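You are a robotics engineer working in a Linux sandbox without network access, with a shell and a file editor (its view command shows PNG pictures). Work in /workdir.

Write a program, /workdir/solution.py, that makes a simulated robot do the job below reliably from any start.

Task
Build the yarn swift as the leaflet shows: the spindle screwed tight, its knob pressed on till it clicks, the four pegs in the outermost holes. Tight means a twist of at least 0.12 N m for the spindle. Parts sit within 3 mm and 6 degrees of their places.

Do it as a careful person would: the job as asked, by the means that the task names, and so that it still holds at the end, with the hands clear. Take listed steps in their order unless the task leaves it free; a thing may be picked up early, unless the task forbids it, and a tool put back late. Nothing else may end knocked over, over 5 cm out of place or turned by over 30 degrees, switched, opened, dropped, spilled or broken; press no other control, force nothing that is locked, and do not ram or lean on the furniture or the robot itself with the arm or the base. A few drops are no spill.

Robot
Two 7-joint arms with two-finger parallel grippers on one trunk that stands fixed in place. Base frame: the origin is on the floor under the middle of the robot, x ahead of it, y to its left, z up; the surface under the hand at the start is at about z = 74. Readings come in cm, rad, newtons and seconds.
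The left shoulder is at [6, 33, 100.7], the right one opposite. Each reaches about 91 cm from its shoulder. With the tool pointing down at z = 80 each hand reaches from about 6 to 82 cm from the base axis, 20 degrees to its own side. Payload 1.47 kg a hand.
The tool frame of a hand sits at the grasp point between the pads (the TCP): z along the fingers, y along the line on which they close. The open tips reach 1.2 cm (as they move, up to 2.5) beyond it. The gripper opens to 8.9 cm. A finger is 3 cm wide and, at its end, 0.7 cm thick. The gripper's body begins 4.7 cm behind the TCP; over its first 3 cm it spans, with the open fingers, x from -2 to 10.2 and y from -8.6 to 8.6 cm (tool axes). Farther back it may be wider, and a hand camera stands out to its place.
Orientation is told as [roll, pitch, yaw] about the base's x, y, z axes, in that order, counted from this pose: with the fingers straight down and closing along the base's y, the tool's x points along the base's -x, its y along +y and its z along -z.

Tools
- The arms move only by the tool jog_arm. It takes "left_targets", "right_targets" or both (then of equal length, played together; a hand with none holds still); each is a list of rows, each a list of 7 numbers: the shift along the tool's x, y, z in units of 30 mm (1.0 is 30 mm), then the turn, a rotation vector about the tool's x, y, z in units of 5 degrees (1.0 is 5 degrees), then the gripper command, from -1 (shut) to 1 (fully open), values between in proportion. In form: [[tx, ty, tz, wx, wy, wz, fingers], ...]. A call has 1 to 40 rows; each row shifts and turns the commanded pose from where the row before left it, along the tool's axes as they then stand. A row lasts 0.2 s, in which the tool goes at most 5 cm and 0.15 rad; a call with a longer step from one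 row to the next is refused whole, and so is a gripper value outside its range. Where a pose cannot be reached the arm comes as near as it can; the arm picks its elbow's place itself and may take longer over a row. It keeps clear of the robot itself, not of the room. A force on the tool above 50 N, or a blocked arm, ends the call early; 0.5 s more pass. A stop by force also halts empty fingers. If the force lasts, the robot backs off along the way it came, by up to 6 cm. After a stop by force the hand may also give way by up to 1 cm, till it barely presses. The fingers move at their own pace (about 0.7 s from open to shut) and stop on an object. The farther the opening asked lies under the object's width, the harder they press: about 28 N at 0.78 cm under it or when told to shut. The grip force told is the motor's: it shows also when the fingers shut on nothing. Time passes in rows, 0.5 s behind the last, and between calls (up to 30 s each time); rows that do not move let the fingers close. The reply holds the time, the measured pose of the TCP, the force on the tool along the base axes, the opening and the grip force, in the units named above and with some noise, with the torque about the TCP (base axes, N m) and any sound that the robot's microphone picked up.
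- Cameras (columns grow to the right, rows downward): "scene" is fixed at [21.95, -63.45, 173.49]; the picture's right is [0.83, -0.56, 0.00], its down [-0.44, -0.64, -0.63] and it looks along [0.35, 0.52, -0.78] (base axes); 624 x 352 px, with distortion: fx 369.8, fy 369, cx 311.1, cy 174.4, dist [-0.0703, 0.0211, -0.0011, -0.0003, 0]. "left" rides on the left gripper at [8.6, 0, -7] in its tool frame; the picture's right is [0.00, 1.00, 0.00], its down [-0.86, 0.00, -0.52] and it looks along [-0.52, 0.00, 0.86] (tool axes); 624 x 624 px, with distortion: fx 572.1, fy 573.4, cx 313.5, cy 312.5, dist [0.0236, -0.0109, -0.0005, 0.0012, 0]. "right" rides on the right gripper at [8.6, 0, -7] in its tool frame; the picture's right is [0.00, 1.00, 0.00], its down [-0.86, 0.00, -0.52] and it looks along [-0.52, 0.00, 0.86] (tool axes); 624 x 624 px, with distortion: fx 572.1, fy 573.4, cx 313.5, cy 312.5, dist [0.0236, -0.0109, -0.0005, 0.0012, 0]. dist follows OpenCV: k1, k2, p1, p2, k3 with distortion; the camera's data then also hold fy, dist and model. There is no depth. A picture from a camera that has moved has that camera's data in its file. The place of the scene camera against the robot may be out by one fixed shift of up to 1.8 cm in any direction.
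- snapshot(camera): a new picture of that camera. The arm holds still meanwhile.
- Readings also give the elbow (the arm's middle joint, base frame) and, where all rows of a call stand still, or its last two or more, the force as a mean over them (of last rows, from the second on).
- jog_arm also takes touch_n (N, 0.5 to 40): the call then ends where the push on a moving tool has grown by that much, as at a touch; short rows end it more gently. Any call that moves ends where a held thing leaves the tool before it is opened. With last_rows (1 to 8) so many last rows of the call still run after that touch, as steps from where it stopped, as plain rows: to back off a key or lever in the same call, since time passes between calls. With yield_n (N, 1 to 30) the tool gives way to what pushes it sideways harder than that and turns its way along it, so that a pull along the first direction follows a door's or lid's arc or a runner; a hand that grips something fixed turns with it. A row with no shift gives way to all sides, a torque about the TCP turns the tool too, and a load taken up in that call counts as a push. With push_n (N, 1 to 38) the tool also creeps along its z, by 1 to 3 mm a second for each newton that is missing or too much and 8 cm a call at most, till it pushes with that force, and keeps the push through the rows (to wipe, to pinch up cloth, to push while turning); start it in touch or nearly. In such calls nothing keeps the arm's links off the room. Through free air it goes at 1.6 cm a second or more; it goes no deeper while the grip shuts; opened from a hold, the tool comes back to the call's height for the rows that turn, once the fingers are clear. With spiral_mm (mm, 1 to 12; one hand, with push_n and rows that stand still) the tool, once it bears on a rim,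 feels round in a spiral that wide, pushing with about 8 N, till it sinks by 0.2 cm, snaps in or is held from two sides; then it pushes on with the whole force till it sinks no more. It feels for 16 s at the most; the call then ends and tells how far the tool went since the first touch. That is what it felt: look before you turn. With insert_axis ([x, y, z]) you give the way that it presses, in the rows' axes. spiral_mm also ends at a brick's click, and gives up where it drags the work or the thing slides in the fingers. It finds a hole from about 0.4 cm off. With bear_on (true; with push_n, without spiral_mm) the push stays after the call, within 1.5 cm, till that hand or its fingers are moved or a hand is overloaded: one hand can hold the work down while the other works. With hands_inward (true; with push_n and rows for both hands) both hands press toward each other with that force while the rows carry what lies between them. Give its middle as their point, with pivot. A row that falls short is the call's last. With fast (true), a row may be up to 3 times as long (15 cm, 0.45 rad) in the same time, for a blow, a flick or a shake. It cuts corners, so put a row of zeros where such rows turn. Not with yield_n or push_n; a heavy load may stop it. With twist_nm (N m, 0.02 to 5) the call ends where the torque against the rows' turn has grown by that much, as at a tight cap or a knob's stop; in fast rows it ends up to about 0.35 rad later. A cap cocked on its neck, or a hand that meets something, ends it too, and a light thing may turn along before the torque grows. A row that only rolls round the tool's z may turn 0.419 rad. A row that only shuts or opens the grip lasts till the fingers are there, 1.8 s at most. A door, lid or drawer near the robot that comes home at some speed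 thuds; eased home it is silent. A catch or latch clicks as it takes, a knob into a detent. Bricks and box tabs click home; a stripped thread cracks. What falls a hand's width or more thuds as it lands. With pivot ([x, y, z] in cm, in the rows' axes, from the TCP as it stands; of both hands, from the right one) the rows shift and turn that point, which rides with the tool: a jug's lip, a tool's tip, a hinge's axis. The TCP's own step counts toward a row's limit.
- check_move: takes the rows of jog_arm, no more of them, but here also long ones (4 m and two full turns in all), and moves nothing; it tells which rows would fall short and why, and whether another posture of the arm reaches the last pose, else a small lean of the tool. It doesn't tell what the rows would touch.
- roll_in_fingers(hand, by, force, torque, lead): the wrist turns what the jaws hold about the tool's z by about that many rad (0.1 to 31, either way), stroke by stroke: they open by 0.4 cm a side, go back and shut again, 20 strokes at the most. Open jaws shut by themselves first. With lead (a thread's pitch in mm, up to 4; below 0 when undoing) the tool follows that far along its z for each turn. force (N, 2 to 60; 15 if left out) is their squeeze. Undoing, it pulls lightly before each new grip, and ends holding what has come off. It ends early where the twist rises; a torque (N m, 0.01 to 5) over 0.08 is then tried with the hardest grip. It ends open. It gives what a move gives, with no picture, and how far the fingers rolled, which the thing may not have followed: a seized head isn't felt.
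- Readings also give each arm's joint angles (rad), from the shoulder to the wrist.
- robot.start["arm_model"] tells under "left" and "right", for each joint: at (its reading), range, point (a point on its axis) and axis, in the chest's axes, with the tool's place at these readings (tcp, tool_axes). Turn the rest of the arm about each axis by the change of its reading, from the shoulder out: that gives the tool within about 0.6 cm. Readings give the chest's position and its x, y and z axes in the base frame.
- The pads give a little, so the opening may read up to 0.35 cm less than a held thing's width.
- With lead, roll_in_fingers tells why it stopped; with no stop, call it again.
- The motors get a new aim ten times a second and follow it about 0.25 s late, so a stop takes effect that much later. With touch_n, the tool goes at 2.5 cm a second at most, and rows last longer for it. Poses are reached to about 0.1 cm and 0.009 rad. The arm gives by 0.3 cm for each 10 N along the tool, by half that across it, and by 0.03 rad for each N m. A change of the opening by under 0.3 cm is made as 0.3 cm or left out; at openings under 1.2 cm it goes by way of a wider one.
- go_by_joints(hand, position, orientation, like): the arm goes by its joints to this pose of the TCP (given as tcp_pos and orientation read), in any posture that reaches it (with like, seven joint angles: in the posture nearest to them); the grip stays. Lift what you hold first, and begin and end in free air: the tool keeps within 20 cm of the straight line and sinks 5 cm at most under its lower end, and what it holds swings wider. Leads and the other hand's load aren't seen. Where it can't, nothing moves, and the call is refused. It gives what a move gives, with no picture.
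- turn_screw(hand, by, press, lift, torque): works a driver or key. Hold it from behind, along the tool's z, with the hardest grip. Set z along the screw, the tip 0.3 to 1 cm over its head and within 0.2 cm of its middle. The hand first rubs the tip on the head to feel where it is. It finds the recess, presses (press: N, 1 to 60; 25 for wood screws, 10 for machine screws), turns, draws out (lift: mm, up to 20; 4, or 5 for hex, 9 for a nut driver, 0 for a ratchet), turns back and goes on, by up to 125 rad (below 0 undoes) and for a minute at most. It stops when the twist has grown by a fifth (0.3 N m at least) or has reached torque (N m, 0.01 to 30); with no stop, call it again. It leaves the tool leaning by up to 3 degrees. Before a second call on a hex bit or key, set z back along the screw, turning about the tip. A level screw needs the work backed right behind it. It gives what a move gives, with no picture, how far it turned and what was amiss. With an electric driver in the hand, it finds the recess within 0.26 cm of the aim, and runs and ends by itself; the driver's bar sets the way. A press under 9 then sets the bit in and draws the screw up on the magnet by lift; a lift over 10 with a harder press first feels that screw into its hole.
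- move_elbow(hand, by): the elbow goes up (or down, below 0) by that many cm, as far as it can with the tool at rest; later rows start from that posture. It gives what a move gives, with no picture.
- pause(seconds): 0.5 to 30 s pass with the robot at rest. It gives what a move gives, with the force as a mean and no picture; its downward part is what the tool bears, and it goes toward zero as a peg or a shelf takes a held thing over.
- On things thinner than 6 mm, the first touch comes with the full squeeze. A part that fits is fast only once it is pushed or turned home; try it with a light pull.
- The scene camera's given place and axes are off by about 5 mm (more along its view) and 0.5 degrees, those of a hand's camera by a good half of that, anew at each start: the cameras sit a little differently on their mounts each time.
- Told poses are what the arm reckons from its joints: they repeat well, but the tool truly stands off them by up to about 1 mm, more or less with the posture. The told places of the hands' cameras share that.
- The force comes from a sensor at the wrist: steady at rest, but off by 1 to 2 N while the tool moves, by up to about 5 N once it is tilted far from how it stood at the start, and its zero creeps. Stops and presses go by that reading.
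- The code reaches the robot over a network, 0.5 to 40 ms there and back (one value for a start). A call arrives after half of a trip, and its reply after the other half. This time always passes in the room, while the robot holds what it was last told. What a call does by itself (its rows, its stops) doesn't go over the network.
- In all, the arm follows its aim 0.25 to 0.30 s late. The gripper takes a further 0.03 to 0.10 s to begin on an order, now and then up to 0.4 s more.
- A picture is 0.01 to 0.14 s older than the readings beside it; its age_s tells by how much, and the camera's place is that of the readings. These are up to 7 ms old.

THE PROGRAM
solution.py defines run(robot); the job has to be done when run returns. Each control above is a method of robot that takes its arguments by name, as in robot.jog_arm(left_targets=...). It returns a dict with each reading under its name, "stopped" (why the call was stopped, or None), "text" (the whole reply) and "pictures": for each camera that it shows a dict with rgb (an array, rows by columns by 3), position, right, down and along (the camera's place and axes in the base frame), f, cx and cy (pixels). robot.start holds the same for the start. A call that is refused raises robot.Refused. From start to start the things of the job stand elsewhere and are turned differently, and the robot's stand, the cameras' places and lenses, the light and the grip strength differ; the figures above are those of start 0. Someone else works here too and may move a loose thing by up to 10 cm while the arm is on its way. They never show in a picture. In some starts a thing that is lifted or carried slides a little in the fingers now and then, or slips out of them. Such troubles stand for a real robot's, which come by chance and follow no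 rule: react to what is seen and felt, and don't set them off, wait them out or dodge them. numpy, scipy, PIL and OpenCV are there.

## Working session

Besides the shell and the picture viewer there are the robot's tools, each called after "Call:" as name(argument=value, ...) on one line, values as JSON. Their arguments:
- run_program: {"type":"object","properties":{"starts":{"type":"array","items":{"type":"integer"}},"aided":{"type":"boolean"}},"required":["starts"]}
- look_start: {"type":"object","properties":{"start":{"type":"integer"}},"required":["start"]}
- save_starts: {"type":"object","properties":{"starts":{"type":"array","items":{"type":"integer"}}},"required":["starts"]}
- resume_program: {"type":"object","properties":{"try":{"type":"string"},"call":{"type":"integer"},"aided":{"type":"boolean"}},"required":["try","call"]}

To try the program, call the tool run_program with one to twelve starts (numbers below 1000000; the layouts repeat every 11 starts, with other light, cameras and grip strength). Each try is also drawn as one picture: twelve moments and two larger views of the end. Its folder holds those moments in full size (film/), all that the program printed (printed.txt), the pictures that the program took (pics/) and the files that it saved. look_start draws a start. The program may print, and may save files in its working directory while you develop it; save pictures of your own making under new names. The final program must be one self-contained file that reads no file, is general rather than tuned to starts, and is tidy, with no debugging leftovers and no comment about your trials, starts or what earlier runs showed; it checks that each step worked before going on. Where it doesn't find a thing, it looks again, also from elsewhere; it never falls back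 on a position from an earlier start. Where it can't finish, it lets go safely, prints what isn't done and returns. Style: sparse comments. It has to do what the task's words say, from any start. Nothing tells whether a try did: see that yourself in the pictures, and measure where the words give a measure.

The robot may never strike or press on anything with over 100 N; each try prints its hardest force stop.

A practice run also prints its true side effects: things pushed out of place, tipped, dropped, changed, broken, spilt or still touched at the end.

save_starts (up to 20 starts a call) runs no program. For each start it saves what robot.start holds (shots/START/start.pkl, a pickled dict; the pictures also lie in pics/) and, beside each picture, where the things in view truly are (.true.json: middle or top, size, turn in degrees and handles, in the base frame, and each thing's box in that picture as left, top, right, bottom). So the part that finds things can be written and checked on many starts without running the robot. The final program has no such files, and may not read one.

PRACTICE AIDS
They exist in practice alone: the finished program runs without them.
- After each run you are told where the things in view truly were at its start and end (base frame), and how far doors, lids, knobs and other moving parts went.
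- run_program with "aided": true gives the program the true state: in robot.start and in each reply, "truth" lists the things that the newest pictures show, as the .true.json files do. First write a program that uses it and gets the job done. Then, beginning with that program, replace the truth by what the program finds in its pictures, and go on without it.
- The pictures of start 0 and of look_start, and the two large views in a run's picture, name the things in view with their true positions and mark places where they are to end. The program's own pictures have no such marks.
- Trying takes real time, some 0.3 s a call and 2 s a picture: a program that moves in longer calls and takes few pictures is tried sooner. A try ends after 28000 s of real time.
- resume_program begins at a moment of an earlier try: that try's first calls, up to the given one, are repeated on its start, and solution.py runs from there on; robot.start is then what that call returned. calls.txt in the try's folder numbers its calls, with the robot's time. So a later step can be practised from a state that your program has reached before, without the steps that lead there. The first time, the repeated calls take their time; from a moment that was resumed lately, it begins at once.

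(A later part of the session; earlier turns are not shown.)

View /workdir/runs/002_start1/pics/000_scene.png

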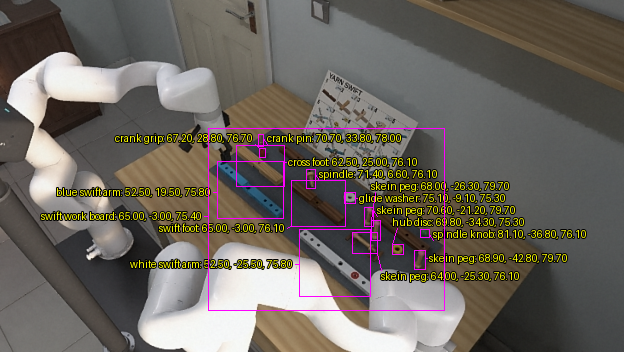

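View /workdir/runs/002_start1/pics/000_left.png

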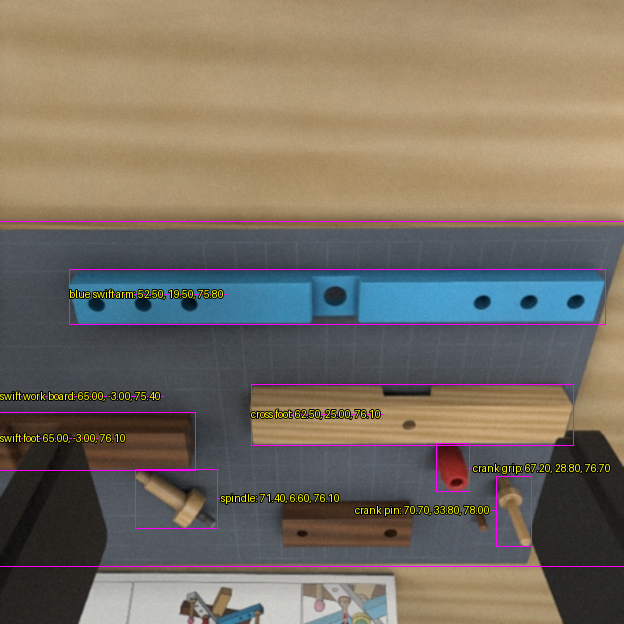

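```bash
cd /workdir; cat > tab.py <<'E'
import json,sys
for s in range(int(sys.argv[1]),int(sys.argv[2])):
    th={}
    for c in ['scene','left','right']:
        for t in json.load(open(f'shots/{s}/pics/000_{c}.true.json'))['things']:
            th[(t['name'],tuple(t['centre']))]=t
    print('--- start',s)
    for k in sorted(th):
        t=th[k]
        print('  %-18s'%t['name'],t['centre'],t['size'],'yaw',t['yaw'],'tilt',t['tilt'],t['foot_top_z'],{a:b for a,b in t.items() if a not in('name','centre','size','yaw','tilt','foot_top_z','box')} or '')
E
python3 tab.py 0 13
```

```text
--- start 0
  blue swift arm     [52.5, 19.5, 75.8] [34.0, 3.0, 1.8] yaw -90.0 tilt 0 [74.9, 76.7] 
  crank grip         [78.8, 40.9, 75.8] [2.1, 2.0, 3.6] yaw 77.0 tilt 0 [74.0, 77.6] 
  crank pin          [74.4, 36.6, 78.0] [1.8, 1.8, 6.2] yaw 73.0 tilt 0 [74.9, 81.1] 
  cross foot         [64.6, 30.6, 76.1] [23.0, 3.6, 2.4] yaw 80.0 tilt 0 [74.9, 77.3] 
  glide washer       [62.8, -19.2, 75.8] [4.2, 4.0, 0.8] yaw -37.0 tilt 15 [74.7, 76.9] 
  hub disc           [68.7, -31.4, 75.3] [3.4, 3.2, 0.8] yaw 74.0 tilt 0 [74.9, 75.7] 
  skein peg          [68.4, -40.6, 79.7] [2.4, 2.4, 9.6] yaw -117.0 tilt 0 [74.9, 84.5] 
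  skein peg          [70.0, -25.3, 79.7] [2.4, 2.4, 9.6] yaw 75.0 tilt 0 [74.9, 84.5] 
  skein peg          [78.9, -3.6, 79.7] [2.4, 2.4, 9.6] yaw -43.0 tilt 0 [74.9, 84.5] 
  skein peg          [79.0, -29.3, 79.7] [2.4, 2.4, 9.6] yaw 5.0 tilt 0 [74.9, 84.5] 
  spindle            [71.0, 9.8, 76.2] [3.0, 3.0, 7.7] yaw -13.0 tilt 103 [73.8, 78.5] 
  spindle knob       [62.5, -48.7, 75.2] [2.8, 2.7, 2.3] yaw 168.0 tilt 143 [73.4, 76.9] 
  white swift arm    [52.0, -23.1, 75.8] [34.0, 3.0, 1.8] yaw 72.0 tilt 0 [74.9, 76.7] 
--- start 1
  blue swift arm     [52.5, 19.5, 75.8] [34.0, 3.0, 1.8] yaw -90.0 tilt 0 [74.9, 76.7] 
  crank grip         [67.2, 28.8, 76.7] [2.1, 2.0, 3.6] yaw 107.0 tilt 0 [74.9, 78.5] 
  crank pin          [70.7, 33.8, 78.0] [1.8, 1.8, 6.2] yaw -105.0 tilt 0 [74.9, 81.1] 
  cross foot         [62.5, 25.0, 76.1] [23.0, 3.6, 2.4] yaw -90.0 tilt 0 [74.9, 77.3] 
  glide washer       [75.1, -9.1, 75.3] [4.2, 4.0, 0.8] yaw -67.0 tilt 0 [74.9, 75.7] 
  hub disc           [69.8, -34.3, 75.3] [3.4, 3.2, 0.8] yaw -147.0 tilt 0 [74.9, 75.7] 
  skein peg          [64.0, -25.3, 76.1] [2.4, 2.4, 9.6] yaw -1.0 tilt 89 [74.3, 77.9] 
  skein peg          [68.0, -26.3, 79.7] [2.4, 2.4, 9.6] yaw -89.0 tilt 0 [74.9, 84.5] 
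  skein peg          [68.9, -42.8, 79.7] [2.4, 2.4, 9.6] yaw -48.0 tilt 0 [74.9, 84.5] 
  skein peg          [70.6, -21.2, 79.7] [2.4, 2.4, 9.6] yaw 99.0 tilt 0 [74.9, 84.5] 
  spindle            [71.4, 6.6, 76.1] [3.0, 3.0, 7.7] yaw -176.0 tilt 103 [73.5, 78.8] 
  spindle knob       [81.1, -36.8, 76.1] [2.8, 2.7, 2.3] yaw -1.0 tilt 0 [74.9, 77.2] 
  swift foot         [65.0, -3.0, 76.1] [23.0, 3.6, 2.4] yaw -90.0 tilt 0 [74.9, 77.3] 
  swift work board   [65.0, -3.0, 75.4] [82.0, 34.0, 2.9] yaw -90.0 tilt 0 [74.0, 76.9] 
  white swift arm    [52.5, -25.5, 75.8] [34.0, 3.0, 1.8] yaw -90.0 tilt 0 [74.9, 76.7] 
--- start 2
  blue swift arm     [52.5, 19.5, 75.8] [34.0, 3.0, 1.8] yaw -90.0 tilt 0 [74.9, 76.7] 
  crank grip         [81.2, 25.6, 76.7] [2.1, 2.0, 3.6] yaw 38.0 tilt 0 [74.9, 78.5] 
  crank pin          [70.4, 29.2, 78.0] [1.8, 1.8, 6.2] yaw -114.0 tilt 0 [74.9, 81.1] 
  cross foot         [62.3, 31.7, 76.1] [23.0, 3.6, 2.4] yaw 101.0 tilt 0 [74.9, 77.3] 
  glide washer       [74.4, -11.0, 75.3] [4.2, 4.0, 0.8] yaw -132.0 tilt 0 [74.9, 75.7] 
  hub disc           [65.4, -41.7, 75.3] [3.4, 3.2, 0.8] yaw -39.0 tilt 0 [74.9, 75.7] 
  skein peg          [64.4, -36.2, 79.7] [2.4, 2.4, 9.6] yaw -141.0 tilt 0 [74.9, 84.5] 
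  skein peg          [65.4, 11.6, 79.7] [2.4, 2.4, 9.6] yaw -93.0 tilt 0 [74.9, 84.5] 
  skein peg          [80.7, -44.8, 78.8] [2.4, 2.4, 9.6] yaw -120.0 tilt 0 [74.0, 83.6] 
  skein peg          [87.5, -33.4, 75.1] [2.4, 2.4, 9.6] yaw 115.0 tilt 93 [73.3, 76.9] 
  spindle            [73.8, 11.8, 76.1] [3.0, 3.0, 7.7] yaw -106.0 tilt 103 [73.5, 78.8] 
  spindle knob       [68.4, -26.3, 76.1] [2.8, 2.7, 2.3] yaw -174.0 tilt 0 [74.9, 77.2] 
  swift foot         [65.0, -3.0, 76.1] [23.0, 3.6, 2.4] yaw -90.0 tilt 0 [74.9, 77.3] 
  swift work board   [65.0, -3.0, 75.4] [82.0, 34.0, 2.9] yaw -90.0 tilt 0 [74.0, 76.9] 
  white swift arm    [56.5, -43.9, 75.7] [34.0, 3.0, 1.8] yaw 85.0 tilt 3 [74.0, 77.4] 
--- start 3
  blue swift arm     [52.5, 29.5, 75.8] [34.0, 3.0, 1.8] yaw -90.0 tilt 0 [74.9, 76.7] 
  crank grip         [75.2, 38.0, 76.7] [2.1, 2.0, 3.6] yaw 2.0 tilt 0 [74.9, 78.5] 
  crank pin          [67.4, 47.6, 78.0] [1.8, 1.8, 6.2] yaw 19.0 tilt 0 [74.9, 81.1] 
  cross foot         [62.5, 35.0, 76.1] [23.0, 3.6, 2.4] yaw -90.0 tilt 0 [74.9, 77.3] 
  glide washer       [66.9, -13.9, 75.7] [4.2, 4.0, 0.8] yaw 107.0 tilt 12 [74.7, 76.6] 
  hub disc           [81.1, -20.9, 75.3] [3.4, 3.2, 0.8] yaw 108.0 tilt 0 [74.9, 75.7] 
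  skein peg          [68.0, -30.0, 76.0] [2.4, 2.4, 9.6] yaw -89.0 tilt 92 [74.4, 77.6] 
  skein peg          [70.3, -23.8, 79.7] [2.4, 2.4, 9.6] yaw 68.0 tilt 0 [74.9, 84.5] 
  skein peg          [79.3, -29.1, 79.7] [2.4, 2.4, 9.6] yaw -177.0 tilt 0 [74.9, 84.5] 
  skein peg          [80.3, -8.7, 79.7] [2.4, 2.4, 9.6] yaw -96.0 tilt 0 [74.9, 84.5] 
  spindle            [76.7, 4.3, 76.1] [3.0, 3.0, 7.7] yaw 47.0 tilt 103 [73.5, 78.8] 
  spindle knob       [68.6, -36.7, 75.2] [2.8, 2.7, 2.3] yaw 128.0 tilt 122 [73.1, 77.3] 
  swift foot         [65.0, 7.0, 76.1] [23.0, 3.6, 2.4] yaw -90.0 tilt 0 [74.9, 77.3] 
  white swift arm    [43.3, -14.3, 75.6] [34.0, 3.0, 1.8] yaw 34.0 tilt 3 [74.0, 77.2] 
--- start 4
  blue swift arm     [52.5, 24.5, 75.8] [34.0, 3.0, 1.8] yaw -90.0 tilt 0 [74.9, 76.7] 
  crank grip         [78.8, 27.5, 76.7] [2.1, 2.0, 3.6] yaw -41.0 tilt 0 [74.9, 78.5] 
  crank pin          [68.0, 28.5, 78.0] [1.8, 1.8, 6.2] yaw 124.0 tilt 0 [74.9, 81.1] 
  cross foot         [62.5, 30.0, 76.1] [23.0, 3.6, 2.4] yaw -90.0 tilt 0 [74.9, 77.3] 
  glide washer       [69.9, -18.3, 75.3] [4.2, 4.0, 0.8] yaw -22.0 tilt 0 [74.9, 75.7] 
  hub disc           [81.2, -31.9, 75.3] [3.4, 3.2, 0.8] yaw 7.0 tilt 0 [74.9, 75.7] 
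  skein peg          [64.5, -24.1, 80.3] [2.4, 2.4, 9.6] yaw 148.0 tilt 0 [75.5, 85.1] 
  skein peg          [70.6, -9.6, 79.7] [2.4, 2.4, 9.6] yaw -134.0 tilt 0 [74.9, 84.5] 
  skein peg          [75.6, -39.5, 78.8] [2.4, 2.4, 9.6] yaw 20.0 tilt 0 [74.0, 83.6] 
  skein peg          [82.6, -25.9, 78.8] [2.4, 2.4, 9.6] yaw -44.0 tilt 0 [74.0, 83.6] 
  spindle            [77.5, -0.1, 76.2] [3.0, 3.0, 7.7] yaw 144.0 tilt 103 [73.8, 78.5] 
  spindle knob       [68.7, -28.5, 76.1] [2.8, 2.7, 2.3] yaw -86.0 tilt 0 [74.9, 77.2] 
  swift foot         [65.0, 2.0, 76.1] [23.0, 3.6, 2.4] yaw -90.0 tilt 0 [74.9, 77.3] 
  swift work board   [65.0, 2.0, 75.4] [82.0, 34.0, 2.9] yaw -90.0 tilt 0 [74.0, 76.9] 
  white swift arm    [43.2, -21.9, 75.4] [34.0, 3.0, 1.8] yaw 71.0 tilt 4 [74.0, 76.9] 
--- start 5
  blue swift arm     [52.5, 34.5, 75.8] [34.0, 3.0, 1.8] yaw -90.0 tilt 0 [74.9, 76.7] 
  crank grip         [68.6, 49.8, 76.7] [2.1, 2.0, 3.6] yaw -146.0 tilt 0 [74.9, 78.5] 
  crank pin          [81.0, 52.0, 78.0] [1.8, 1.8, 6.2] yaw -172.0 tilt 0 [74.9, 81.1] 
  cross foot         [62.5, 40.0, 76.1] [23.0, 3.6, 2.4] yaw -90.0 tilt 0 [74.9, 77.3] 
  glide washer       [71.0, 7.9, 75.3] [4.2, 4.0, 0.8] yaw -9.0 tilt 0 [74.9, 75.7] 
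  hub disc           [65.4, -12.6, 75.6] [3.4, 3.2, 0.8] yaw -35.0 tilt 13 [74.7, 76.5] 
  skein peg          [60.6, -28.7, 79.7] [2.4, 2.4, 9.6] yaw 124.0 tilt 0 [74.9, 84.5] 
  skein peg          [77.5, -34.2, 75.1] [2.4, 2.4, 9.6] yaw 11.0 tilt 93 [73.3, 76.9] 
  skein peg          [78.0, 19.6, 79.7] [2.4, 2.4, 9.6] yaw 52.0 tilt 0 [74.9, 84.5] 
  skein peg          [79.9, -19.4, 79.7] [2.4, 2.4, 9.6] yaw 180.0 tilt 0 [74.9, 84.5] 
  spindle            [71.7, 20.1, 76.1] [3.0, 3.0, 7.7] yaw -21.0 tilt 103 [73.5, 78.8] 
  spindle knob       [70.2, -22.6, 76.1] [2.8, 2.7, 2.3] yaw -60.0 tilt 0 [74.9, 77.2] 
  swift foot         [65.0, 12.0, 76.1] [23.0, 3.6, 2.4] yaw -90.0 tilt 0 [74.9, 77.3] 
  swift work board   [65.0, 12.0, 75.4] [82.0, 34.0, 2.9] yaw -90.0 tilt 0 [74.0, 76.9] 
  white swift arm    [49.2, -12.8, 75.8] [34.0, 3.0, 1.8] yaw -114.0 tilt 0 [74.9, 76.7] 
--- start 6
  blue swift arm     [52.5, 19.5, 75.8] [34.0, 3.0, 1.8] yaw -90.0 tilt 0 [74.9, 76.7] 
  crank grip         [66.7, 27.7, 76.7] [2.1, 2.0, 3.6] yaw -175.0 tilt 0 [74.9, 78.5] 
  crank pin          [73.0, 40.3, 77.1] [1.8, 1.8, 6.2] yaw -8.0 tilt 0 [74.0, 80.2] 
  cross foot         [62.5, 25.0, 76.1] [23.0, 3.6, 2.4] yaw -90.0 tilt 0 [74.9, 77.3] 
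  glide washer       [72.6, 4.0, 75.3] [4.2, 4.0, 0.8] yaw 91.0 tilt 0 [74.9, 75.7] 
  hub disc           [70.6, -28.0, 75.3] [3.4, 3.2, 0.8] yaw -9.0 tilt 0 [74.9, 75.7] 
  skein peg          [64.8, -23.3, 76.2] [2.4, 2.4, 9.6] yaw -13.0 tilt 87 [74.5, 78.0] 
  skein peg          [74.3, -3.1, 79.7] [2.4, 2.4, 9.6] yaw 101.0 tilt 0 [74.9, 84.5] 
  skein peg          [81.6, -27.3, 79.7] [2.4, 2.4, 9.6] yaw 1.0 tilt 0 [74.9, 84.5] 
  skein peg          [82.6, -43.4, 78.8] [2.4, 2.4, 9.6] yaw -15.0 tilt 0 [74.0, 83.6] 
  spindle            [72.6, -9.5, 76.1] [3.0, 3.0, 7.7] yaw -64.0 tilt 103 [73.5, 78.8] 
  spindle knob       [66.9, -42.2, 76.1] [2.8, 2.7, 2.3] yaw 17.0 tilt 0 [74.9, 77.2] 
  swift foot         [65.0, -3.0, 76.1] [23.0, 3.6, 2.4] yaw -90.0 tilt 0 [74.9, 77.3] 
  swift work board   [65.0, -3.0, 75.4] [82.0, 34.0, 2.9] yaw -90.0 tilt 0 [74.0, 76.9] 
  white swift arm    [57.2, -42.4, 75.8] [34.0, 3.0, 1.8] yaw -95.0 tilt 0 [74.9, 76.7] 
--- start 7
  blue swift arm     [52.5, 34.5, 75.8] [34.0, 3.0, 1.8] yaw -90.0 tilt 0 [74.9, 76.7] 
  crank grip         [72.1, 37.3, 76.7] [2.1, 2.0, 3.6] yaw -74.0 tilt 0 [74.9, 78.5] 
  crank pin          [67.4, 36.0, 78.0] [1.8, 1.8, 6.2] yaw 155.0 tilt 0 [74.9, 81.1] 
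  cross foot         [66.7, 53.1, 76.0] [23.0, 3.6, 2.4] yaw -138.0 tilt 4 [74.0, 77.9] 
  glide washer       [61.6, -4.1, 75.8] [4.2, 4.0, 0.8] yaw 147.0 tilt 13 [74.7, 76.8] 
  hub disc           [81.9, -25.3, 75.3] [3.4, 3.2, 0.8] yaw 146.0 tilt 0 [74.9, 75.7] 
  skein peg          [60.9, -19.1, 79.7] [2.4, 2.4, 9.6] yaw 11.0 tilt 0 [74.9, 84.5] 
  skein peg          [71.4, -16.3, 79.7] [2.4, 2.4, 9.6] yaw -10.0 tilt 0 [74.9, 84.5] 
  skein peg          [73.6, -2.2, 79.7] [2.4, 2.4, 9.6] yaw -179.0 tilt 0 [74.9, 84.5] 
  skein peg          [81.4, -18.1, 79.7] [2.4, 2.4, 9.6] yaw 100.0 tilt 0 [74.9, 84.5] 
  spindle            [69.8, 29.4, 76.2] [3.0, 3.0, 7.7] yaw -97.0 tilt 103 [73.8, 78.5] 
  spindle knob       [63.8, -27.6, 76.1] [2.8, 2.7, 2.3] yaw -7.0 tilt 0 [74.9, 77.2] 
  swift foot         [65.0, 12.0, 76.1] [23.0, 3.6, 2.4] yaw -90.0 tilt 0 [74.9, 77.3] 
  swift leaflet      [93.3, 17.7, 87.3] [42.0, 19.3, 26.5] yaw -90.0 tilt 0 [74.0, 100.5] 
  swift work board   [65.0, 12.0, 75.4] [82.0, 34.0, 2.9] yaw -90.0 tilt 0 [74.0, 76.9] 
  white swift arm    [52.5, -10.5, 75.8] [34.0, 3.0, 1.8] yaw -90.0 tilt 0 [74.9, 76.7] 
--- start 8
  blue swift arm     [52.5, 34.5, 75.8] [34.0, 3.0, 1.8] yaw -90.0 tilt 0 [74.9, 76.7] 
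  crank grip         [70.4, 44.0, 76.7] [2.1, 2.0, 3.6] yaw -47.0 tilt 0 [74.9, 78.5] 
  crank pin          [69.7, 52.3, 78.0] [1.8, 1.8, 6.2] yaw 108.0 tilt 0 [74.9, 81.1] 
  cross foot         [62.5, 40.0, 76.1] [23.0, 3.6, 2.4] yaw -90.0 tilt 0 [74.9, 77.3] 
  glide washer       [72.3, 6.4, 75.3] [4.2, 4.0, 0.8] yaw -111.0 tilt 0 [74.9, 75.7] 
  hub disc           [80.7, -25.0, 75.3] [3.4, 3.2, 0.8] yaw 133.0 tilt 0 [74.9, 75.7] 
  skein peg          [69.1, -1.7, 77.0] [2.4, 2.4, 9.6] yaw -10.0 tilt 72 [74.3, 79.8] 
  skein peg          [70.6, -14.9, 79.7] [2.4, 2.4, 9.6] yaw -85.0 tilt 0 [74.9, 84.5] 
  skein peg          [71.2, -23.0, 79.7] [2.4, 2.4, 9.6] yaw 120.0 tilt 0 [74.9, 84.5] 
  skein peg          [83.0, -18.3, 78.8] [2.4, 2.4, 9.6] yaw -52.0 tilt 0 [74.0, 83.6] 
  spindle            [71.7, 29.1, 76.1] [3.0, 3.0, 7.7] yaw -133.0 tilt 103 [73.5, 78.8] 
  spindle knob       [79.2, -12.1, 76.1] [2.8, 2.7, 2.3] yaw 137.0 tilt 0 [74.9, 77.2] 
  swift foot         [65.0, 12.0, 76.1] [23.0, 3.6, 2.4] yaw -90.0 tilt 0 [74.9, 77.3] 
  swift work board   [65.0, 12.0, 75.4] [82.0, 34.0, 2.9] yaw -90.0 tilt 0 [74.0, 76.9] 
  white swift arm    [48.4, -12.2, 75.8] [34.0, 3.0, 1.8] yaw 94.0 tilt 0 [74.9, 76.7] 
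--- start 9
  blue swift arm     [52.5, 19.5, 75.8] [34.0, 3.0, 1.8] yaw -90.0 tilt 0 [74.9, 76.7] 
  crank grip         [68.7, 27.0, 76.7] [2.1, 2.0, 3.6] yaw 67.0 tilt 0 [74.9, 78.5] 
  crank pin          [77.3, 35.4, 78.0] [1.8, 1.8, 6.2] yaw 174.0 tilt 0 [74.9, 81.1] 
  cross foot         [62.5, 25.0, 76.1] [23.0, 3.6, 2.4] yaw -90.0 tilt 0 [74.9, 77.3] 
  glide washer       [69.0, -20.5, 75.3] [4.2, 4.0, 0.8] yaw 114.0 tilt 0 [74.9, 75.7] 
  hub disc           [82.3, -30.6, 75.2] [3.4, 3.2, 0.8] yaw -140.0 tilt 31 [73.6, 76.7] 
  skein peg          [62.0, -34.1, 79.7] [2.4, 2.4, 9.6] yaw -82.0 tilt 0 [74.9, 84.5] 
  skein peg          [70.7, -40.6, 79.7] [2.4, 2.4, 9.6] yaw -159.0 tilt 0 [74.9, 84.5] 
  skein peg          [75.2, 3.9, 79.7] [2.4, 2.4, 9.6] yaw 154.0 tilt 0 [74.9, 84.5] 
  skein peg          [79.2, -37.9, 79.7] [2.4, 2.4, 9.6] yaw -93.0 tilt 0 [74.9, 84.5] 
  spindle            [69.5, 12.3, 76.1] [3.0, 3.0, 7.7] yaw 106.0 tilt 103 [73.5, 78.8] 
  spindle knob       [71.3, -27.1, 76.1] [2.8, 2.7, 2.3] yaw 19.0 tilt 0 [74.9, 77.2] 
  swift foot         [65.0, -3.0, 76.1] [23.0, 3.6, 2.4] yaw -90.0 tilt 0 [74.9, 77.3] 
  swift work board   [65.0, -3.0, 75.4] [82.0, 34.0, 2.9] yaw -90.0 tilt 0 [74.0, 76.9] 
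  white swift arm    [48.4, -28.5, 75.8] [34.0, 3.0, 1.8] yaw -56.0 tilt 0 [74.9, 76.7] 
--- start 10
  blue swift arm     [52.5, 29.5, 75.8] [34.0, 3.0, 1.8] yaw -90.0 tilt 0 [74.9, 76.7] 
  crank grip         [70.0, 44.6, 76.7] [2.1, 2.0, 3.6] yaw 57.0 tilt 0 [74.9, 78.5] 
  crank pin          [72.1, 36.8, 78.0] [1.8, 1.8, 6.2] yaw -159.0 tilt 0 [74.9, 81.1] 
  cross foot         [62.5, 35.0, 76.1] [23.0, 3.6, 2.4] yaw -90.0 tilt 0 [74.9, 77.3] 
  glide washer       [78.4, -2.6, 75.3] [4.2, 4.0, 0.8] yaw 71.0 tilt 0 [74.9, 75.7] 
  hub disc           [65.4, -24.2, 75.3] [3.4, 3.2, 0.8] yaw 10.0 tilt 0 [74.9, 75.7] 
  skein peg          [64.1, -15.8, 79.7] [2.4, 2.4, 9.6] yaw -99.0 tilt 0 [74.9, 84.5] 
  skein peg          [69.8, -1.7, 79.7] [2.4, 2.4, 9.6] yaw -79.0 tilt 0 [74.9, 84.5] 
  skein peg          [70.3, -25.6, 79.7] [2.4, 2.4, 9.6] yaw -78.0 tilt 0 [74.9, 84.5] 
  skein peg          [71.7, -33.0, 79.7] [2.4, 2.4, 9.6] yaw -27.0 tilt 0 [74.9, 84.5] 
  spindle            [77.4, 22.4, 76.2] [3.0, 3.0, 7.7] yaw 140.0 tilt 103 [73.8, 78.5] 
  spindle knob       [68.2, -18.3, 76.1] [2.8, 2.7, 2.3] yaw 86.0 tilt 0 [74.9, 77.2] 
  swift foot         [65.0, 7.0, 76.1] [23.0, 3.6, 2.4] yaw -90.0 tilt 0 [74.9, 77.3] 
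  swift work board   [65.0, 7.0, 75.4] [82.0, 34.0, 2.9] yaw -90.0 tilt 0 [74.0, 76.9] 
  white swift arm    [52.5, -15.5, 75.8] [34.0, 3.0, 1.8] yaw -90.0 tilt 0 [74.9, 76.7] 
--- start 11
  blue swift arm     [52.5, 19.5, 75.8] [34.0, 3.0, 1.8] yaw -90.0 tilt 0 [74.9, 76.7] 
  crank grip         [78.8, 40.9, 75.8] [2.1, 2.0, 3.6] yaw 77.0 tilt 0 [74.0, 77.6] 
  crank pin          [74.4, 36.6, 78.0] [1.8, 1.8, 6.2] yaw 73.0 tilt 0 [74.9, 81.1] 
  cross foot         [64.6, 30.6, 76.1] [23.0, 3.6, 2.4] yaw 80.0 tilt 0 [74.9, 77.3] 
  glide washer       [62.8, -19.2, 75.8] [4.2, 4.0, 0.8] yaw -37.0 tilt 15 [74.7, 76.9] 
  hub disc           [68.7, -31.4, 75.3] [3.4, 3.2, 0.8] yaw 74.0 tilt 0 [74.9, 75.7] 
  skein peg          [68.4, -40.6, 79.7] [2.4, 2.4, 9.6] yaw -117.0 tilt 0 [74.9, 84.5] 
  skein peg          [70.0, -25.3, 79.7] [2.4, 2.4, 9.6] yaw 75.0 tilt 0 [74.9, 84.5] 
  skein peg          [78.9, -3.6, 79.7] [2.4, 2.4, 9.6] yaw -43.0 tilt 0 [74.9, 84.5] 
  skein peg          [79.0, -29.3, 79.7] [2.4, 2.4, 9.6] yaw 5.0 tilt 0 [74.9, 84.5] 
  spindle            [71.0, 9.8, 76.2] [3.0, 3.0, 7.7] yaw -13.0 tilt 103 [73.8, 78.5] 
  spindle knob       [62.5, -48.7, 75.2] [2.8, 2.7, 2.3] yaw 168.0 tilt 143 [73.4, 76.9] 
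  swift foot         [65.0, -3.0, 76.1] [23.0, 3.6, 2.4] yaw -90.0 tilt 0 [74.9, 77.3] 
  swift work board   [65.0, -3.0, 75.4] [82.0, 34.0, 2.9] yaw -90.0 tilt 0 [74.0, 76.9] 
  white swift arm    [52.0, -23.1, 75.8] [34.0, 3.0, 1.8] yaw 72.0 tilt 0 [74.9, 76.7] 
--- start 12
  blue swift arm     [52.5, 19.5, 75.8] [34.0, 3.0, 1.8] yaw -90.0 tilt 0 [74.9, 76.7] 
  crank grip         [67.2, 28.8, 76.7] [2.1, 2.0, 3.6] yaw 107.0 tilt 0 [74.9, 78.5] 
  crank pin          [70.7, 33.8, 78.0] [1.8, 1.8, 6.2] yaw -105.0 tilt 0 [74.9, 81.1] 
  cross foot         [62.5, 25.0, 76.1] [23.0, 3.6, 2.4] yaw -90.0 tilt 0 [74.9, 77.3] 
  glide washer       [75.1, -9.1, 75.3] [4.2, 4.0, 0.8] yaw -67.0 tilt 0 [74.9, 75.7] 
  hub disc           [69.8, -34.3, 75.3] [3.4, 3.2, 0.8] yaw -147.0 tilt 0 [74.9, 75.7] 
  skein peg          [64.0, -25.3, 76.1] [2.4, 2.4, 9.6] yaw -1.0 tilt 89 [74.3, 77.9] 
  skein peg          [68.0, -26.3, 79.7] [2.4, 2.4, 9.6] yaw -89.0 tilt 0 [74.9, 84.5] 
  skein peg          [68.9, -42.8, 79.7] [2.4, 2.4, 9.6] yaw -48.0 tilt 0 [74.9, 84.5] 
  skein peg          [70.6, -21.2, 79.7] [2.4, 2.4, 9.6] yaw 99.0 tilt 0 [74.9, 84.5] 
  spindle            [71.4, 6.6, 76.1] [3.0, 3.0, 7.7] yaw -176.0 tilt 103 [73.5, 78.8] 
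  spindle knob       [81.1, -36.8, 76.1] [2.8, 2.7, 2.3] yaw -1.0 tilt 0 [74.9, 77.2] 
  swift foot         [65.0, -3.0, 76.1] [23.0, 3.6, 2.4] yaw -90.0 tilt 0 [74.9, 77.3] 
  swift work board   [65.0, -3.0, 75.4] [82.0, 34.0, 2.9] yaw -90.0 tilt 0 [74.0, 76.9] 
  white swift arm    [52.5, -25.5, 75.8] [34.0, 3.0, 1.8] yaw -90.0 tilt 0 [74.9, 76.7] 
```

```bash
cd /workdir; mkdir -p v; python3 -c "
import cv2,numpy as np
ims=[cv2.imread(f'shots/{s}/pics/000_scene.png') for s in range(12)]
rows=[np.hstack(ims[i:i+3]) for i in range(0,12,3)]
cv2.imwrite('v/scenes.png',np.vstack(rows))
ims=[cv2.resize(cv2.imread(f'shots/{s}/pics/000_left.png'),(468,468),interpolation=cv2.INTER_AREA) for s in range(12)]
rows=[np.hstack(ims[i:i+4]) for i in range(0,12,4)]
cv2.imwrite('v/lefts.png',np.vstack(rows))
"
```

```text
(no output)
```

View /workdir/v/scenes.png

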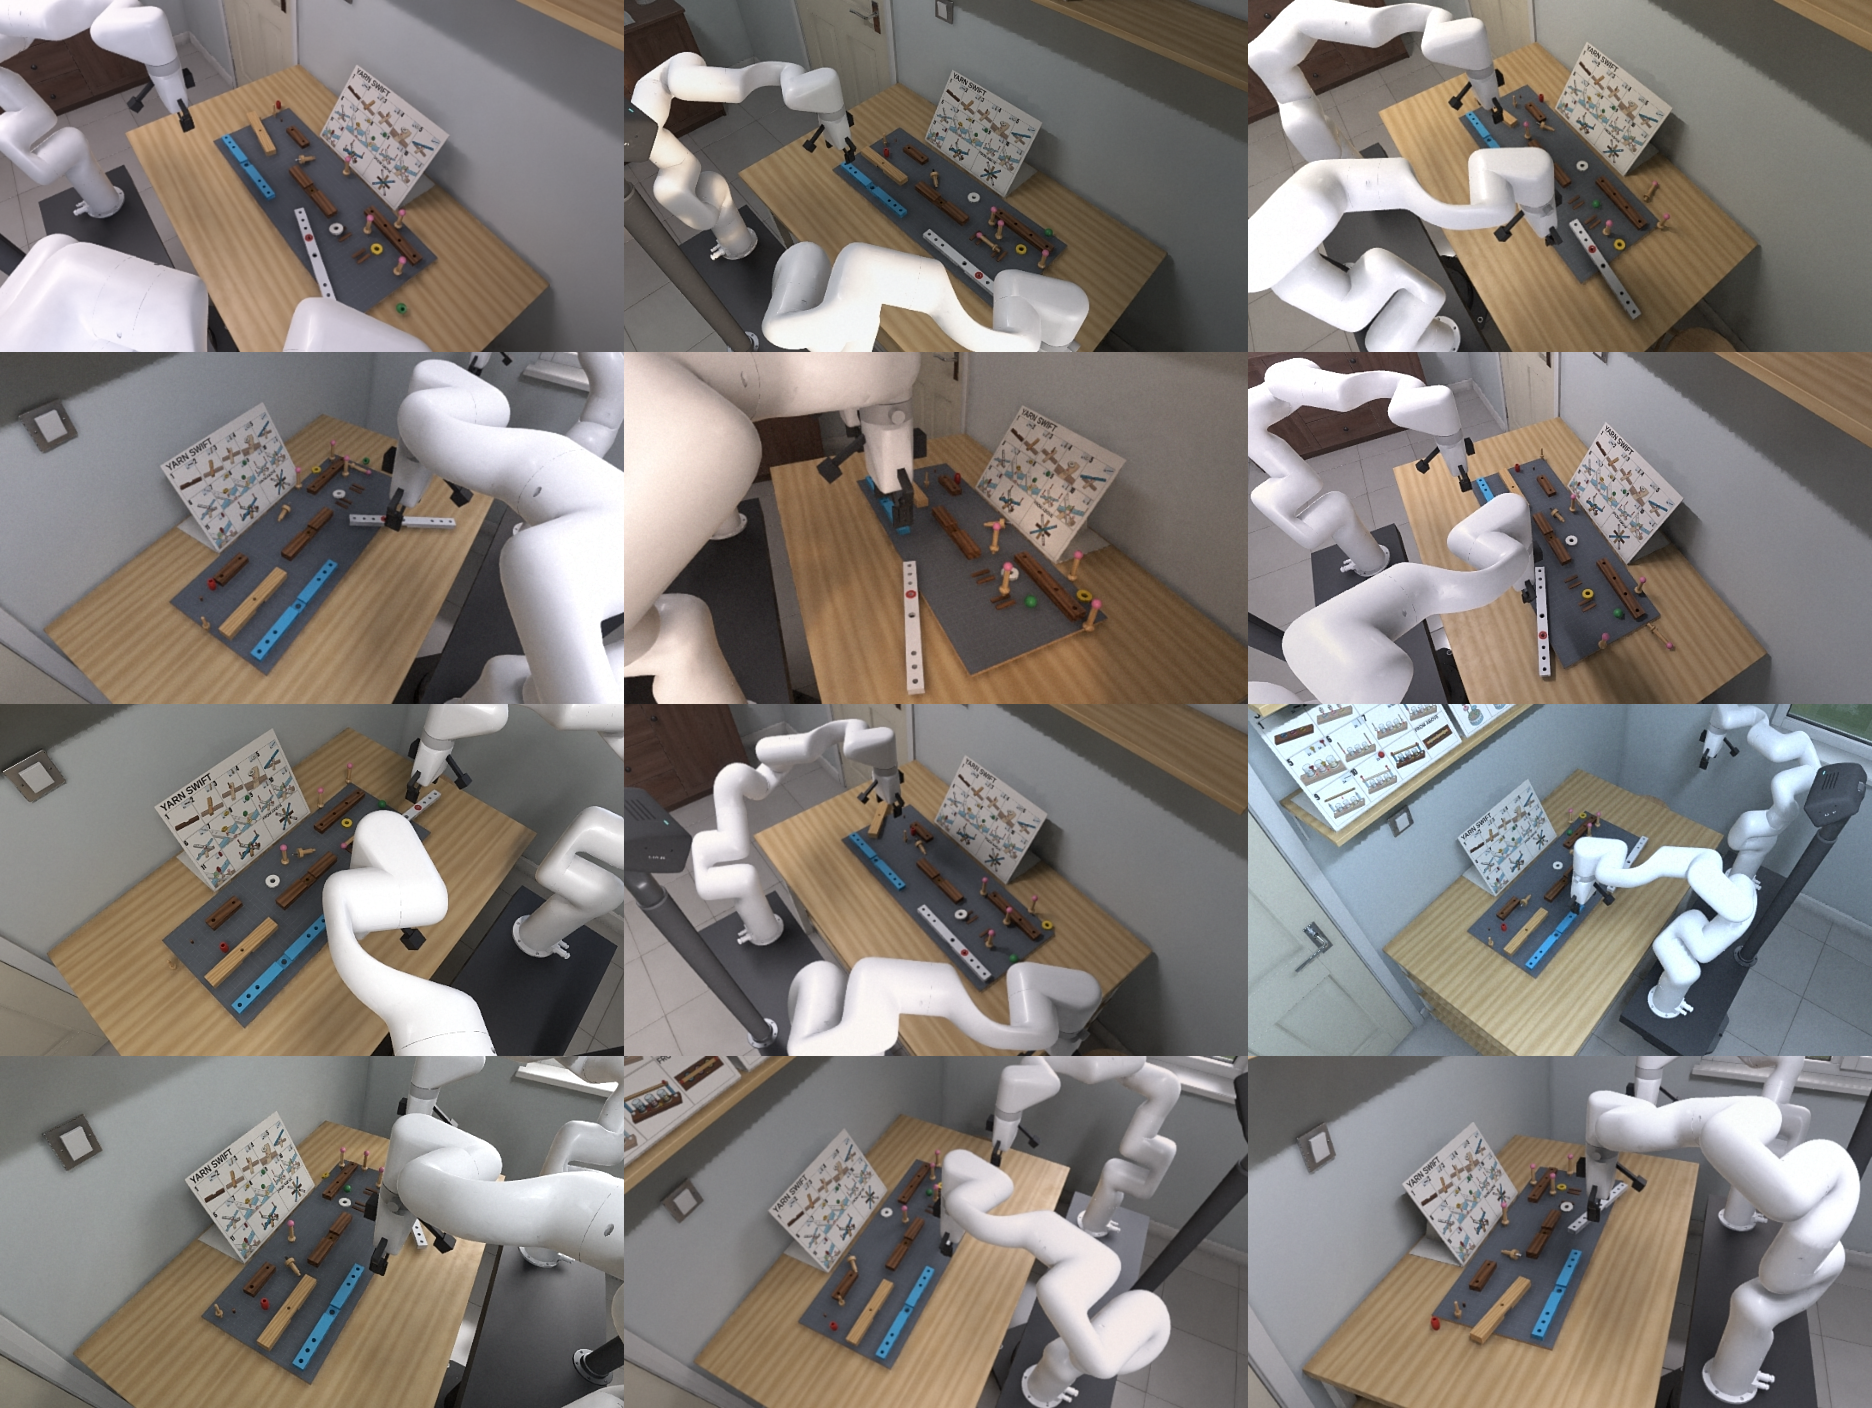

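View /workdir/v/lefts.png

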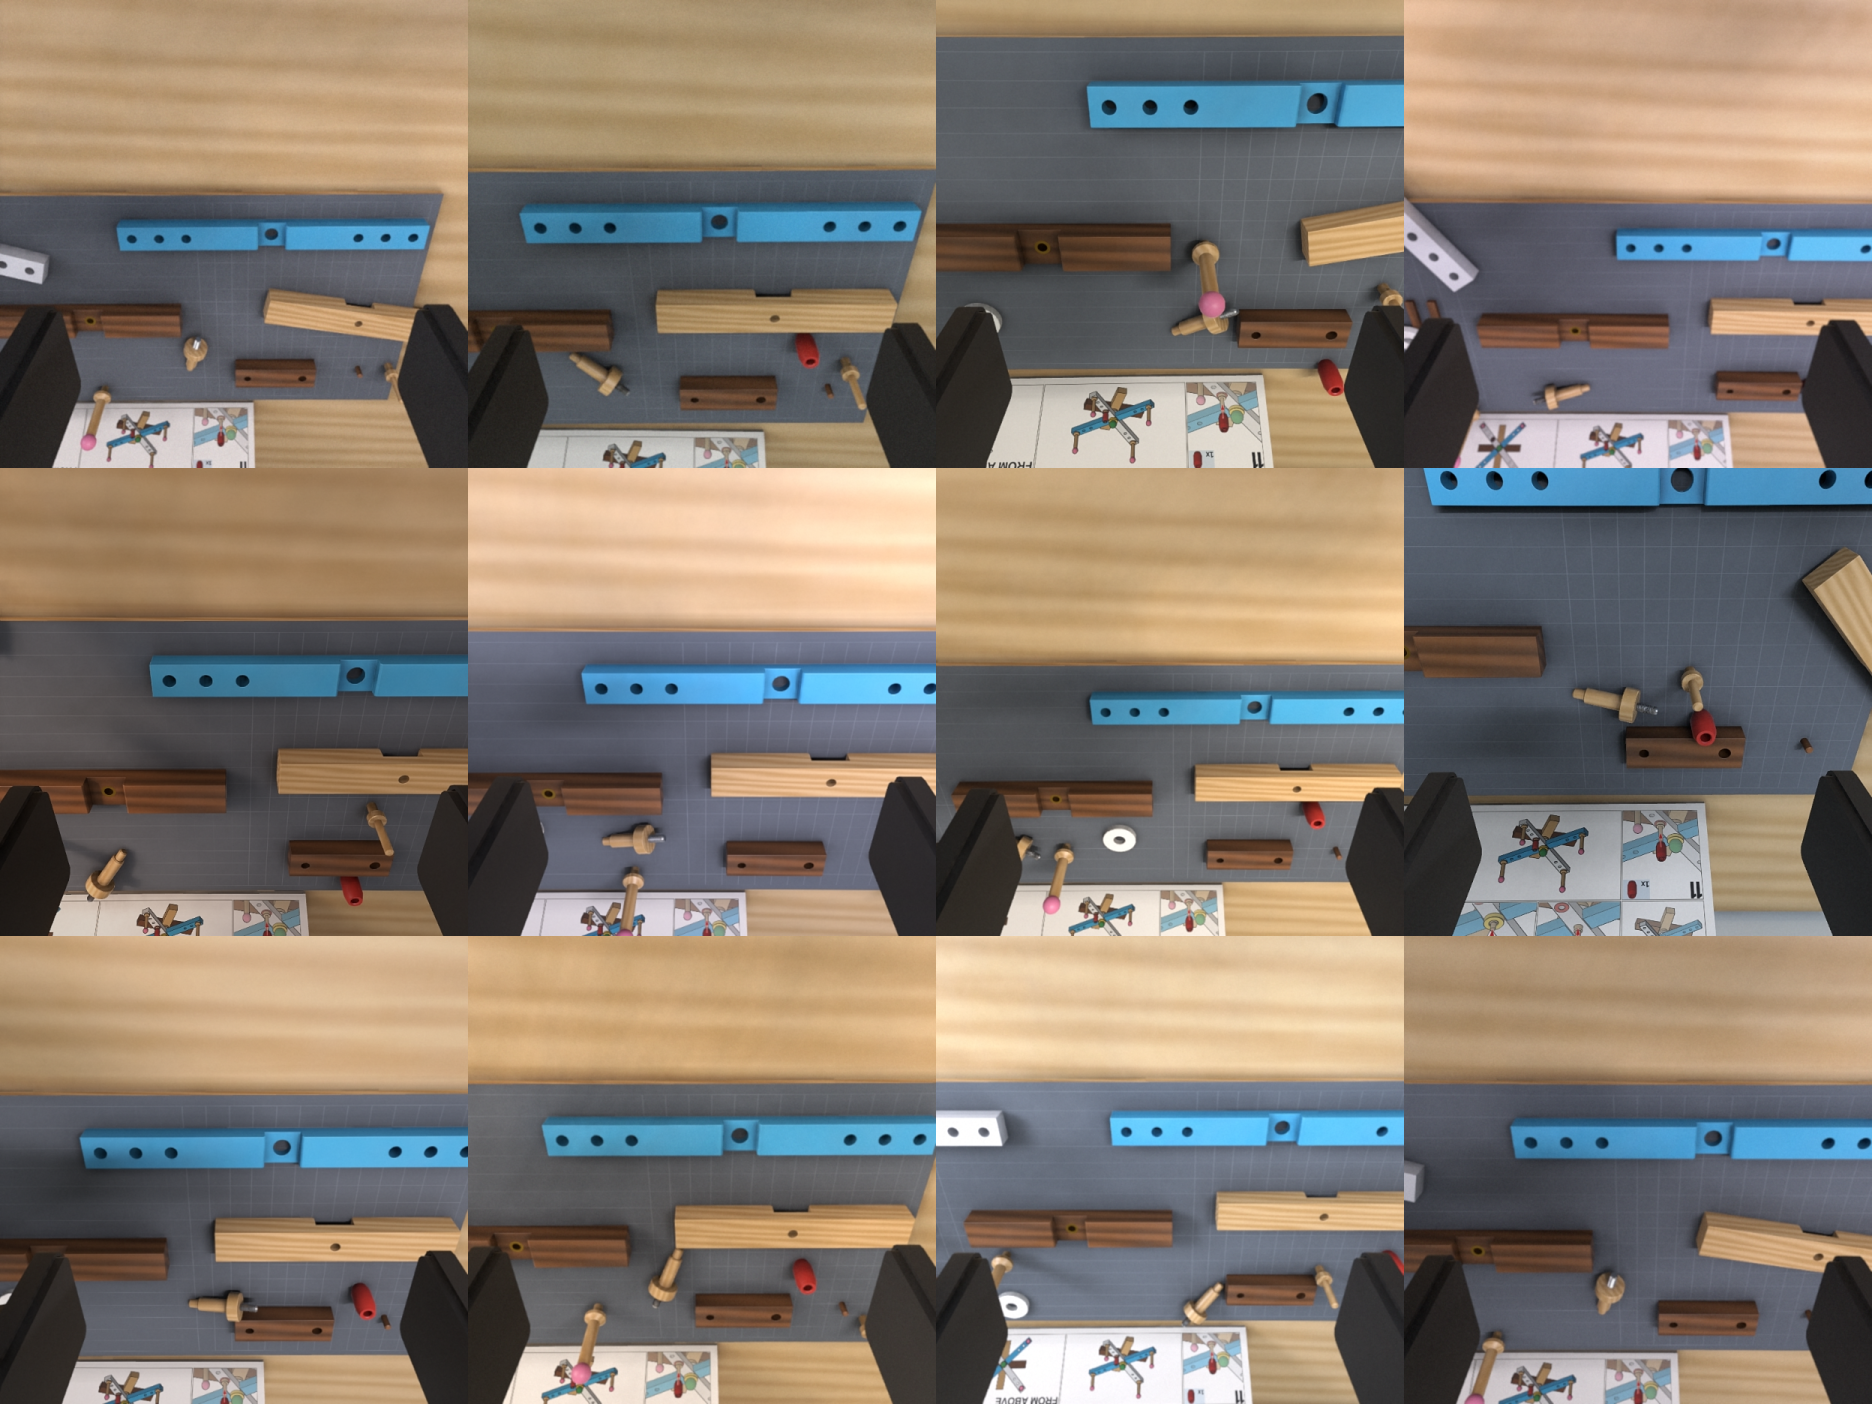

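```bash
mkdir -p /workdir/dev; cd /workdir; cat > dev/base0.py <<'E'
import numpy as np, cv2, time, pickle
from scipy.spatial.transform import Rotation as Rot
R0=np.diag([-1.,1,-1])
def RPY(r,p,y): return Rot.from_euler('xyz',[r,p,y]).as_matrix()@R0
D=np.pi/180
class B:
    def __init__(s,robot):
        s.r=robot; s.last=robot.start; s.g={'left':1.,'right':1.}
    def pose(s,h):
        return np.array(s.last[h+'_tcp_pos'],float), RPY(*s.last[h+'_orientation'])
    def rows(s,h,p,R,g=None,step=4.0,rot=0.12,start=None):
        p0,Ra=start or s.pose(h)
        if g is None: g=s.g[h]
        w=Rot.from_matrix(Ra.T@R).as_rotvec()
        n=int(max(1,np.ceil(np.linalg.norm(p-p0)/step),np.ceil(np.linalg.norm(w)/rot)))
        out=[]
        for i in range(n):
            Ri=Ra@Rot.from_rotvec(w*i/n).as_matrix()
            out.append([*(Ri.T@(p-p0)/n/3),*(w/n/(5*D)),g])
        return [[float(x) for x in r] for r in out]
    def go(s,h,p,R=None,g=None,step=4.0,rot=0.12,**k):
        p=np.array(p,float)
        if R is None: R=s.pose(h)[1]
        rows=s.rows(h,p,R,g,step,rot)
        if g is not None: s.g[h]=g
        for i in range(0,len(rows),40):
            s.last=s.r.jog_arm(**{h+'_targets':rows[i:i+40]},**k)
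            if s.last['stopped']: break
        q,Q=s.pose(h)
        print('go',h,np.round(p,2),'err',np.round(q-p,2),'rot',np.round(Rot.from_matrix(Q@R.T).as_rotvec()/D,2),'F',s.last[h+'_contact_force'],'w',s.last[h+'_width'],s.last['stopped'],list(s.last['pictures']),s.last['clock'])
        return s.last
    def snap(s,c):
        s.last=s.r.snapshot(camera=c); return s.last['pictures'][c]
CAMP=np.array([8.6,0,-7.]); CAMA=np.array([-0.5175,0,0.8558])
def look(target,dist,R):
    return np.array(target)-R@(CAMP+CAMA*dist)
E
cat dev/base0.py > solution.py; cat >> solution.py <<'E'
def run(robot):
    b=B(robot)
    print(robot.start.keys())
    print([m for m in dir(robot) if not m.startswith('_')])
    t=time.time()
    R=RPY(0,-30*D,0)
    r=b.go('left',look([91,2.7,88],42,R),R); print(r['text']); print(time.time()-t)
    b.snap('left'); print(b.last['text']); print(time.time()-t)
    for z,x in((94,93.5),(82,87)):
      for y in (13.5,2.7,-8):
        b.go('left',look([x,y,z],22,R),R); b.snap('left')
    print(time.time()-t)
E
```

```text
(no output)
```

Call:
run_program(starts=[0], aided=true)

```text
start 0: the program crashed; ended at 3 s after 2 calls; force stops 0; side effects: none; picture: runs/003_start0/film.png
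truly, at the start (base frame, cm): cross foot middle [64.6, 30.6, 76.1], turned 80.0 degrees; glide washer middle [62.8, -19.2, 75.8], turned -37.0 degrees; blue swift arm middle [52.5, 19.5, 75.8], turned -90.0 degrees; white swift arm middle [52.0, -23.1, 75.8], turned 72.0 degrees; hub disc middle [68.7, -31.4, 75.3], turned 74.0 degrees; skein peg middle [78.9, -3.6, 79.7], turned -43.0 degrees; skein peg middle [70.0, -25.3, 79.7], turned 75.0 degrees; skein peg middle [79.0, -29.3, 79.7], turned 5.0 degrees; skein peg middle [68.4, -40.6, 79.7], turned -117.0 degrees; crank pin middle [74.4, 36.6, 78.0], turned 73.0 degrees; crank grip middle [78.8, 40.9, 75.8], turned 77.0 degrees; spindle middle [71.0, 9.8, 76.2], turned -13.0 degrees; spindle knob middle [62.5, -48.7, 75.2], turned 168.0 degrees
truly, at the end (base frame, cm): cross foot middle [64.6, 30.6, 76.1], turned 80.0 degrees; glide washer middle [62.8, -19.2, 75.8], turned -37.0 degrees; blue swift arm middle [52.5, 19.5, 75.8], turned -90.0 degrees; white swift arm middle [52.0, -23.1, 75.8], turned 72.0 degrees; hub disc middle [68.7, -31.4, 75.3], turned 74.0 degrees; skein peg middle [78.9, -3.6, 79.7], turned -43.0 degrees; skein peg middle [70.0, -25.3, 79.7], turned 75.0 degrees; skein peg middle [79.0, -29.3, 79.7], turned 5.0 degrees; skein peg middle [68.4, -40.6, 79.7], turned -117.0 degrees; crank pin middle [74.4, 36.6, 78.0], turned 73.0 degrees; crank grip middle [78.8, 40.9, 75.8], turned 77.0 degrees; spindle middle [71.0, 9.8, 76.2], turned -13.0 degrees; spindle knob middle [62.5, -48.7, 75.2], turned 168.0 degrees; swift foot middle [65.0, -3.0, 76.1], turned -90.0 degrees; swift work board middle [65.0, -3.0, 75.4], turned -90.0 degrees; swift leaflet middle [92.7, -3.0, 87.3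], turned -90.0 degrees
dict_keys(['stopped', 'text', 'clock', 'left_tcp_pos', 'left_orientation', 'left_contact_force', 'left_torque', 'left_width', 'left_grasp_force', 'left_joint angles', 'left_elbow', 'right_tcp_pos', 'right_orientation', 'right_contact_force', 'right_torque', 'right_width', 'right_grasp_force', 'right_joint angles', 'right_elbow', 'chest position', 'chest axes', 'truth', 'pictures', 'arm_model'])
['Refused', 'start']
go left [ 65.15   2.7  106.5 ] err [-0.01  0.03  0.06] rot [-0.2   0.32  0.17] F [0.4, 0.1, -0.3] w 8.88 None [] 3.1
clock: 3.1
left_tcp_pos: [65.14, 2.73, 106.56]
left_orientation: [-0.004, -0.518, 0.005]
left_contact_force: [0.4, 0.1, -0.3]
left_torque: [-0.02, 0.03, -0.01]
left_width: 8.88
left_grasp_force: 0.0
left_joint angles: [0.983, 0.344, -0.529, 1.55, -0.103, 0.838, -2.567]
left_elbow: [16.1, 22.7, 126.8]
right_tcp_pos: [33.29, -62.34, 110.14]
right_orientation: [0.0, 0.0, 0.002]
right_contact_force: [0.2, -0.1, -0.1]
right_torque: [0.02, 0.02, 0.0]
right_width: 8.88
right_grasp_force: 0.0
right_joint angles: [-0.974, -0.26, 0.127, 1.923, 0.033, 1.477, 2.288]
right_elbow: [5.21, -30.59, 130.41]
left joints allow a turn about the tool's z of: [0.524, -6.283]
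chest position: [-0.0, -0.01, 100.71]
chest axes: [[1.0, 0.0, 0.0], [0.0, 1.0, 0.0], [0.0, 0.0, 1.0]]
1.6394355297088623
taken
2.2150375843048096
Traceback (most recent call last):
  File "solution.py", line 47, in run
    b.go('left',look([x,y,z],22,R),R); b.snap('left')
    ~~~~^^^^^^^^^^^^^^^^^^^^^^^^^^^^^
  File "solution.py", line 24, in go
    rows=s.rows(h,p,R,g,step,rot)
  File "solution.py", line 12, in rows
    p0,Ra=start or s.pose(h)
                   ~~~~~~^^^
  File "solution.py", line 10, in pose
    return np.array(s.last[h+'_tcp_pos'],float), RPY(*s.last[h+'_orientation'])
                    ~~~~~~^^^^^^^^^^^^^^
KeyError: 'left_tcp_pos'
```

```bash
cd /workdir; ls -R runs/003_start0 | head -40; cat runs/003_start0/calls.txt; sed -i "s/s.last=s.r.snapshot(camera=c); return s.last\['pictures'\]\[c\]/s.shot=s.r.snapshot(camera=c); return s.shot['pictures'][c]/" dev/base0.py
```

```text
runs/003_start0:
calls.txt
film
film.png
pics
printed.txt
solution.py

runs/003_start0/film:
00_0s.png
01_0s.png
02_0s.png
03_0s.png
04_0s.png
05_0s.png
06_3s.png
07_3s.png
08_3s.png
09_3s.png
10_3s.png
11_3s.png

runs/003_start0/pics:
000_left.json
000_left.png
000_right.json
000_right.png
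000_scene.json
000_scene.png
002_left.json
002_left.png
1 3.1 s jog_arm
2 3.1 s snapshot
```

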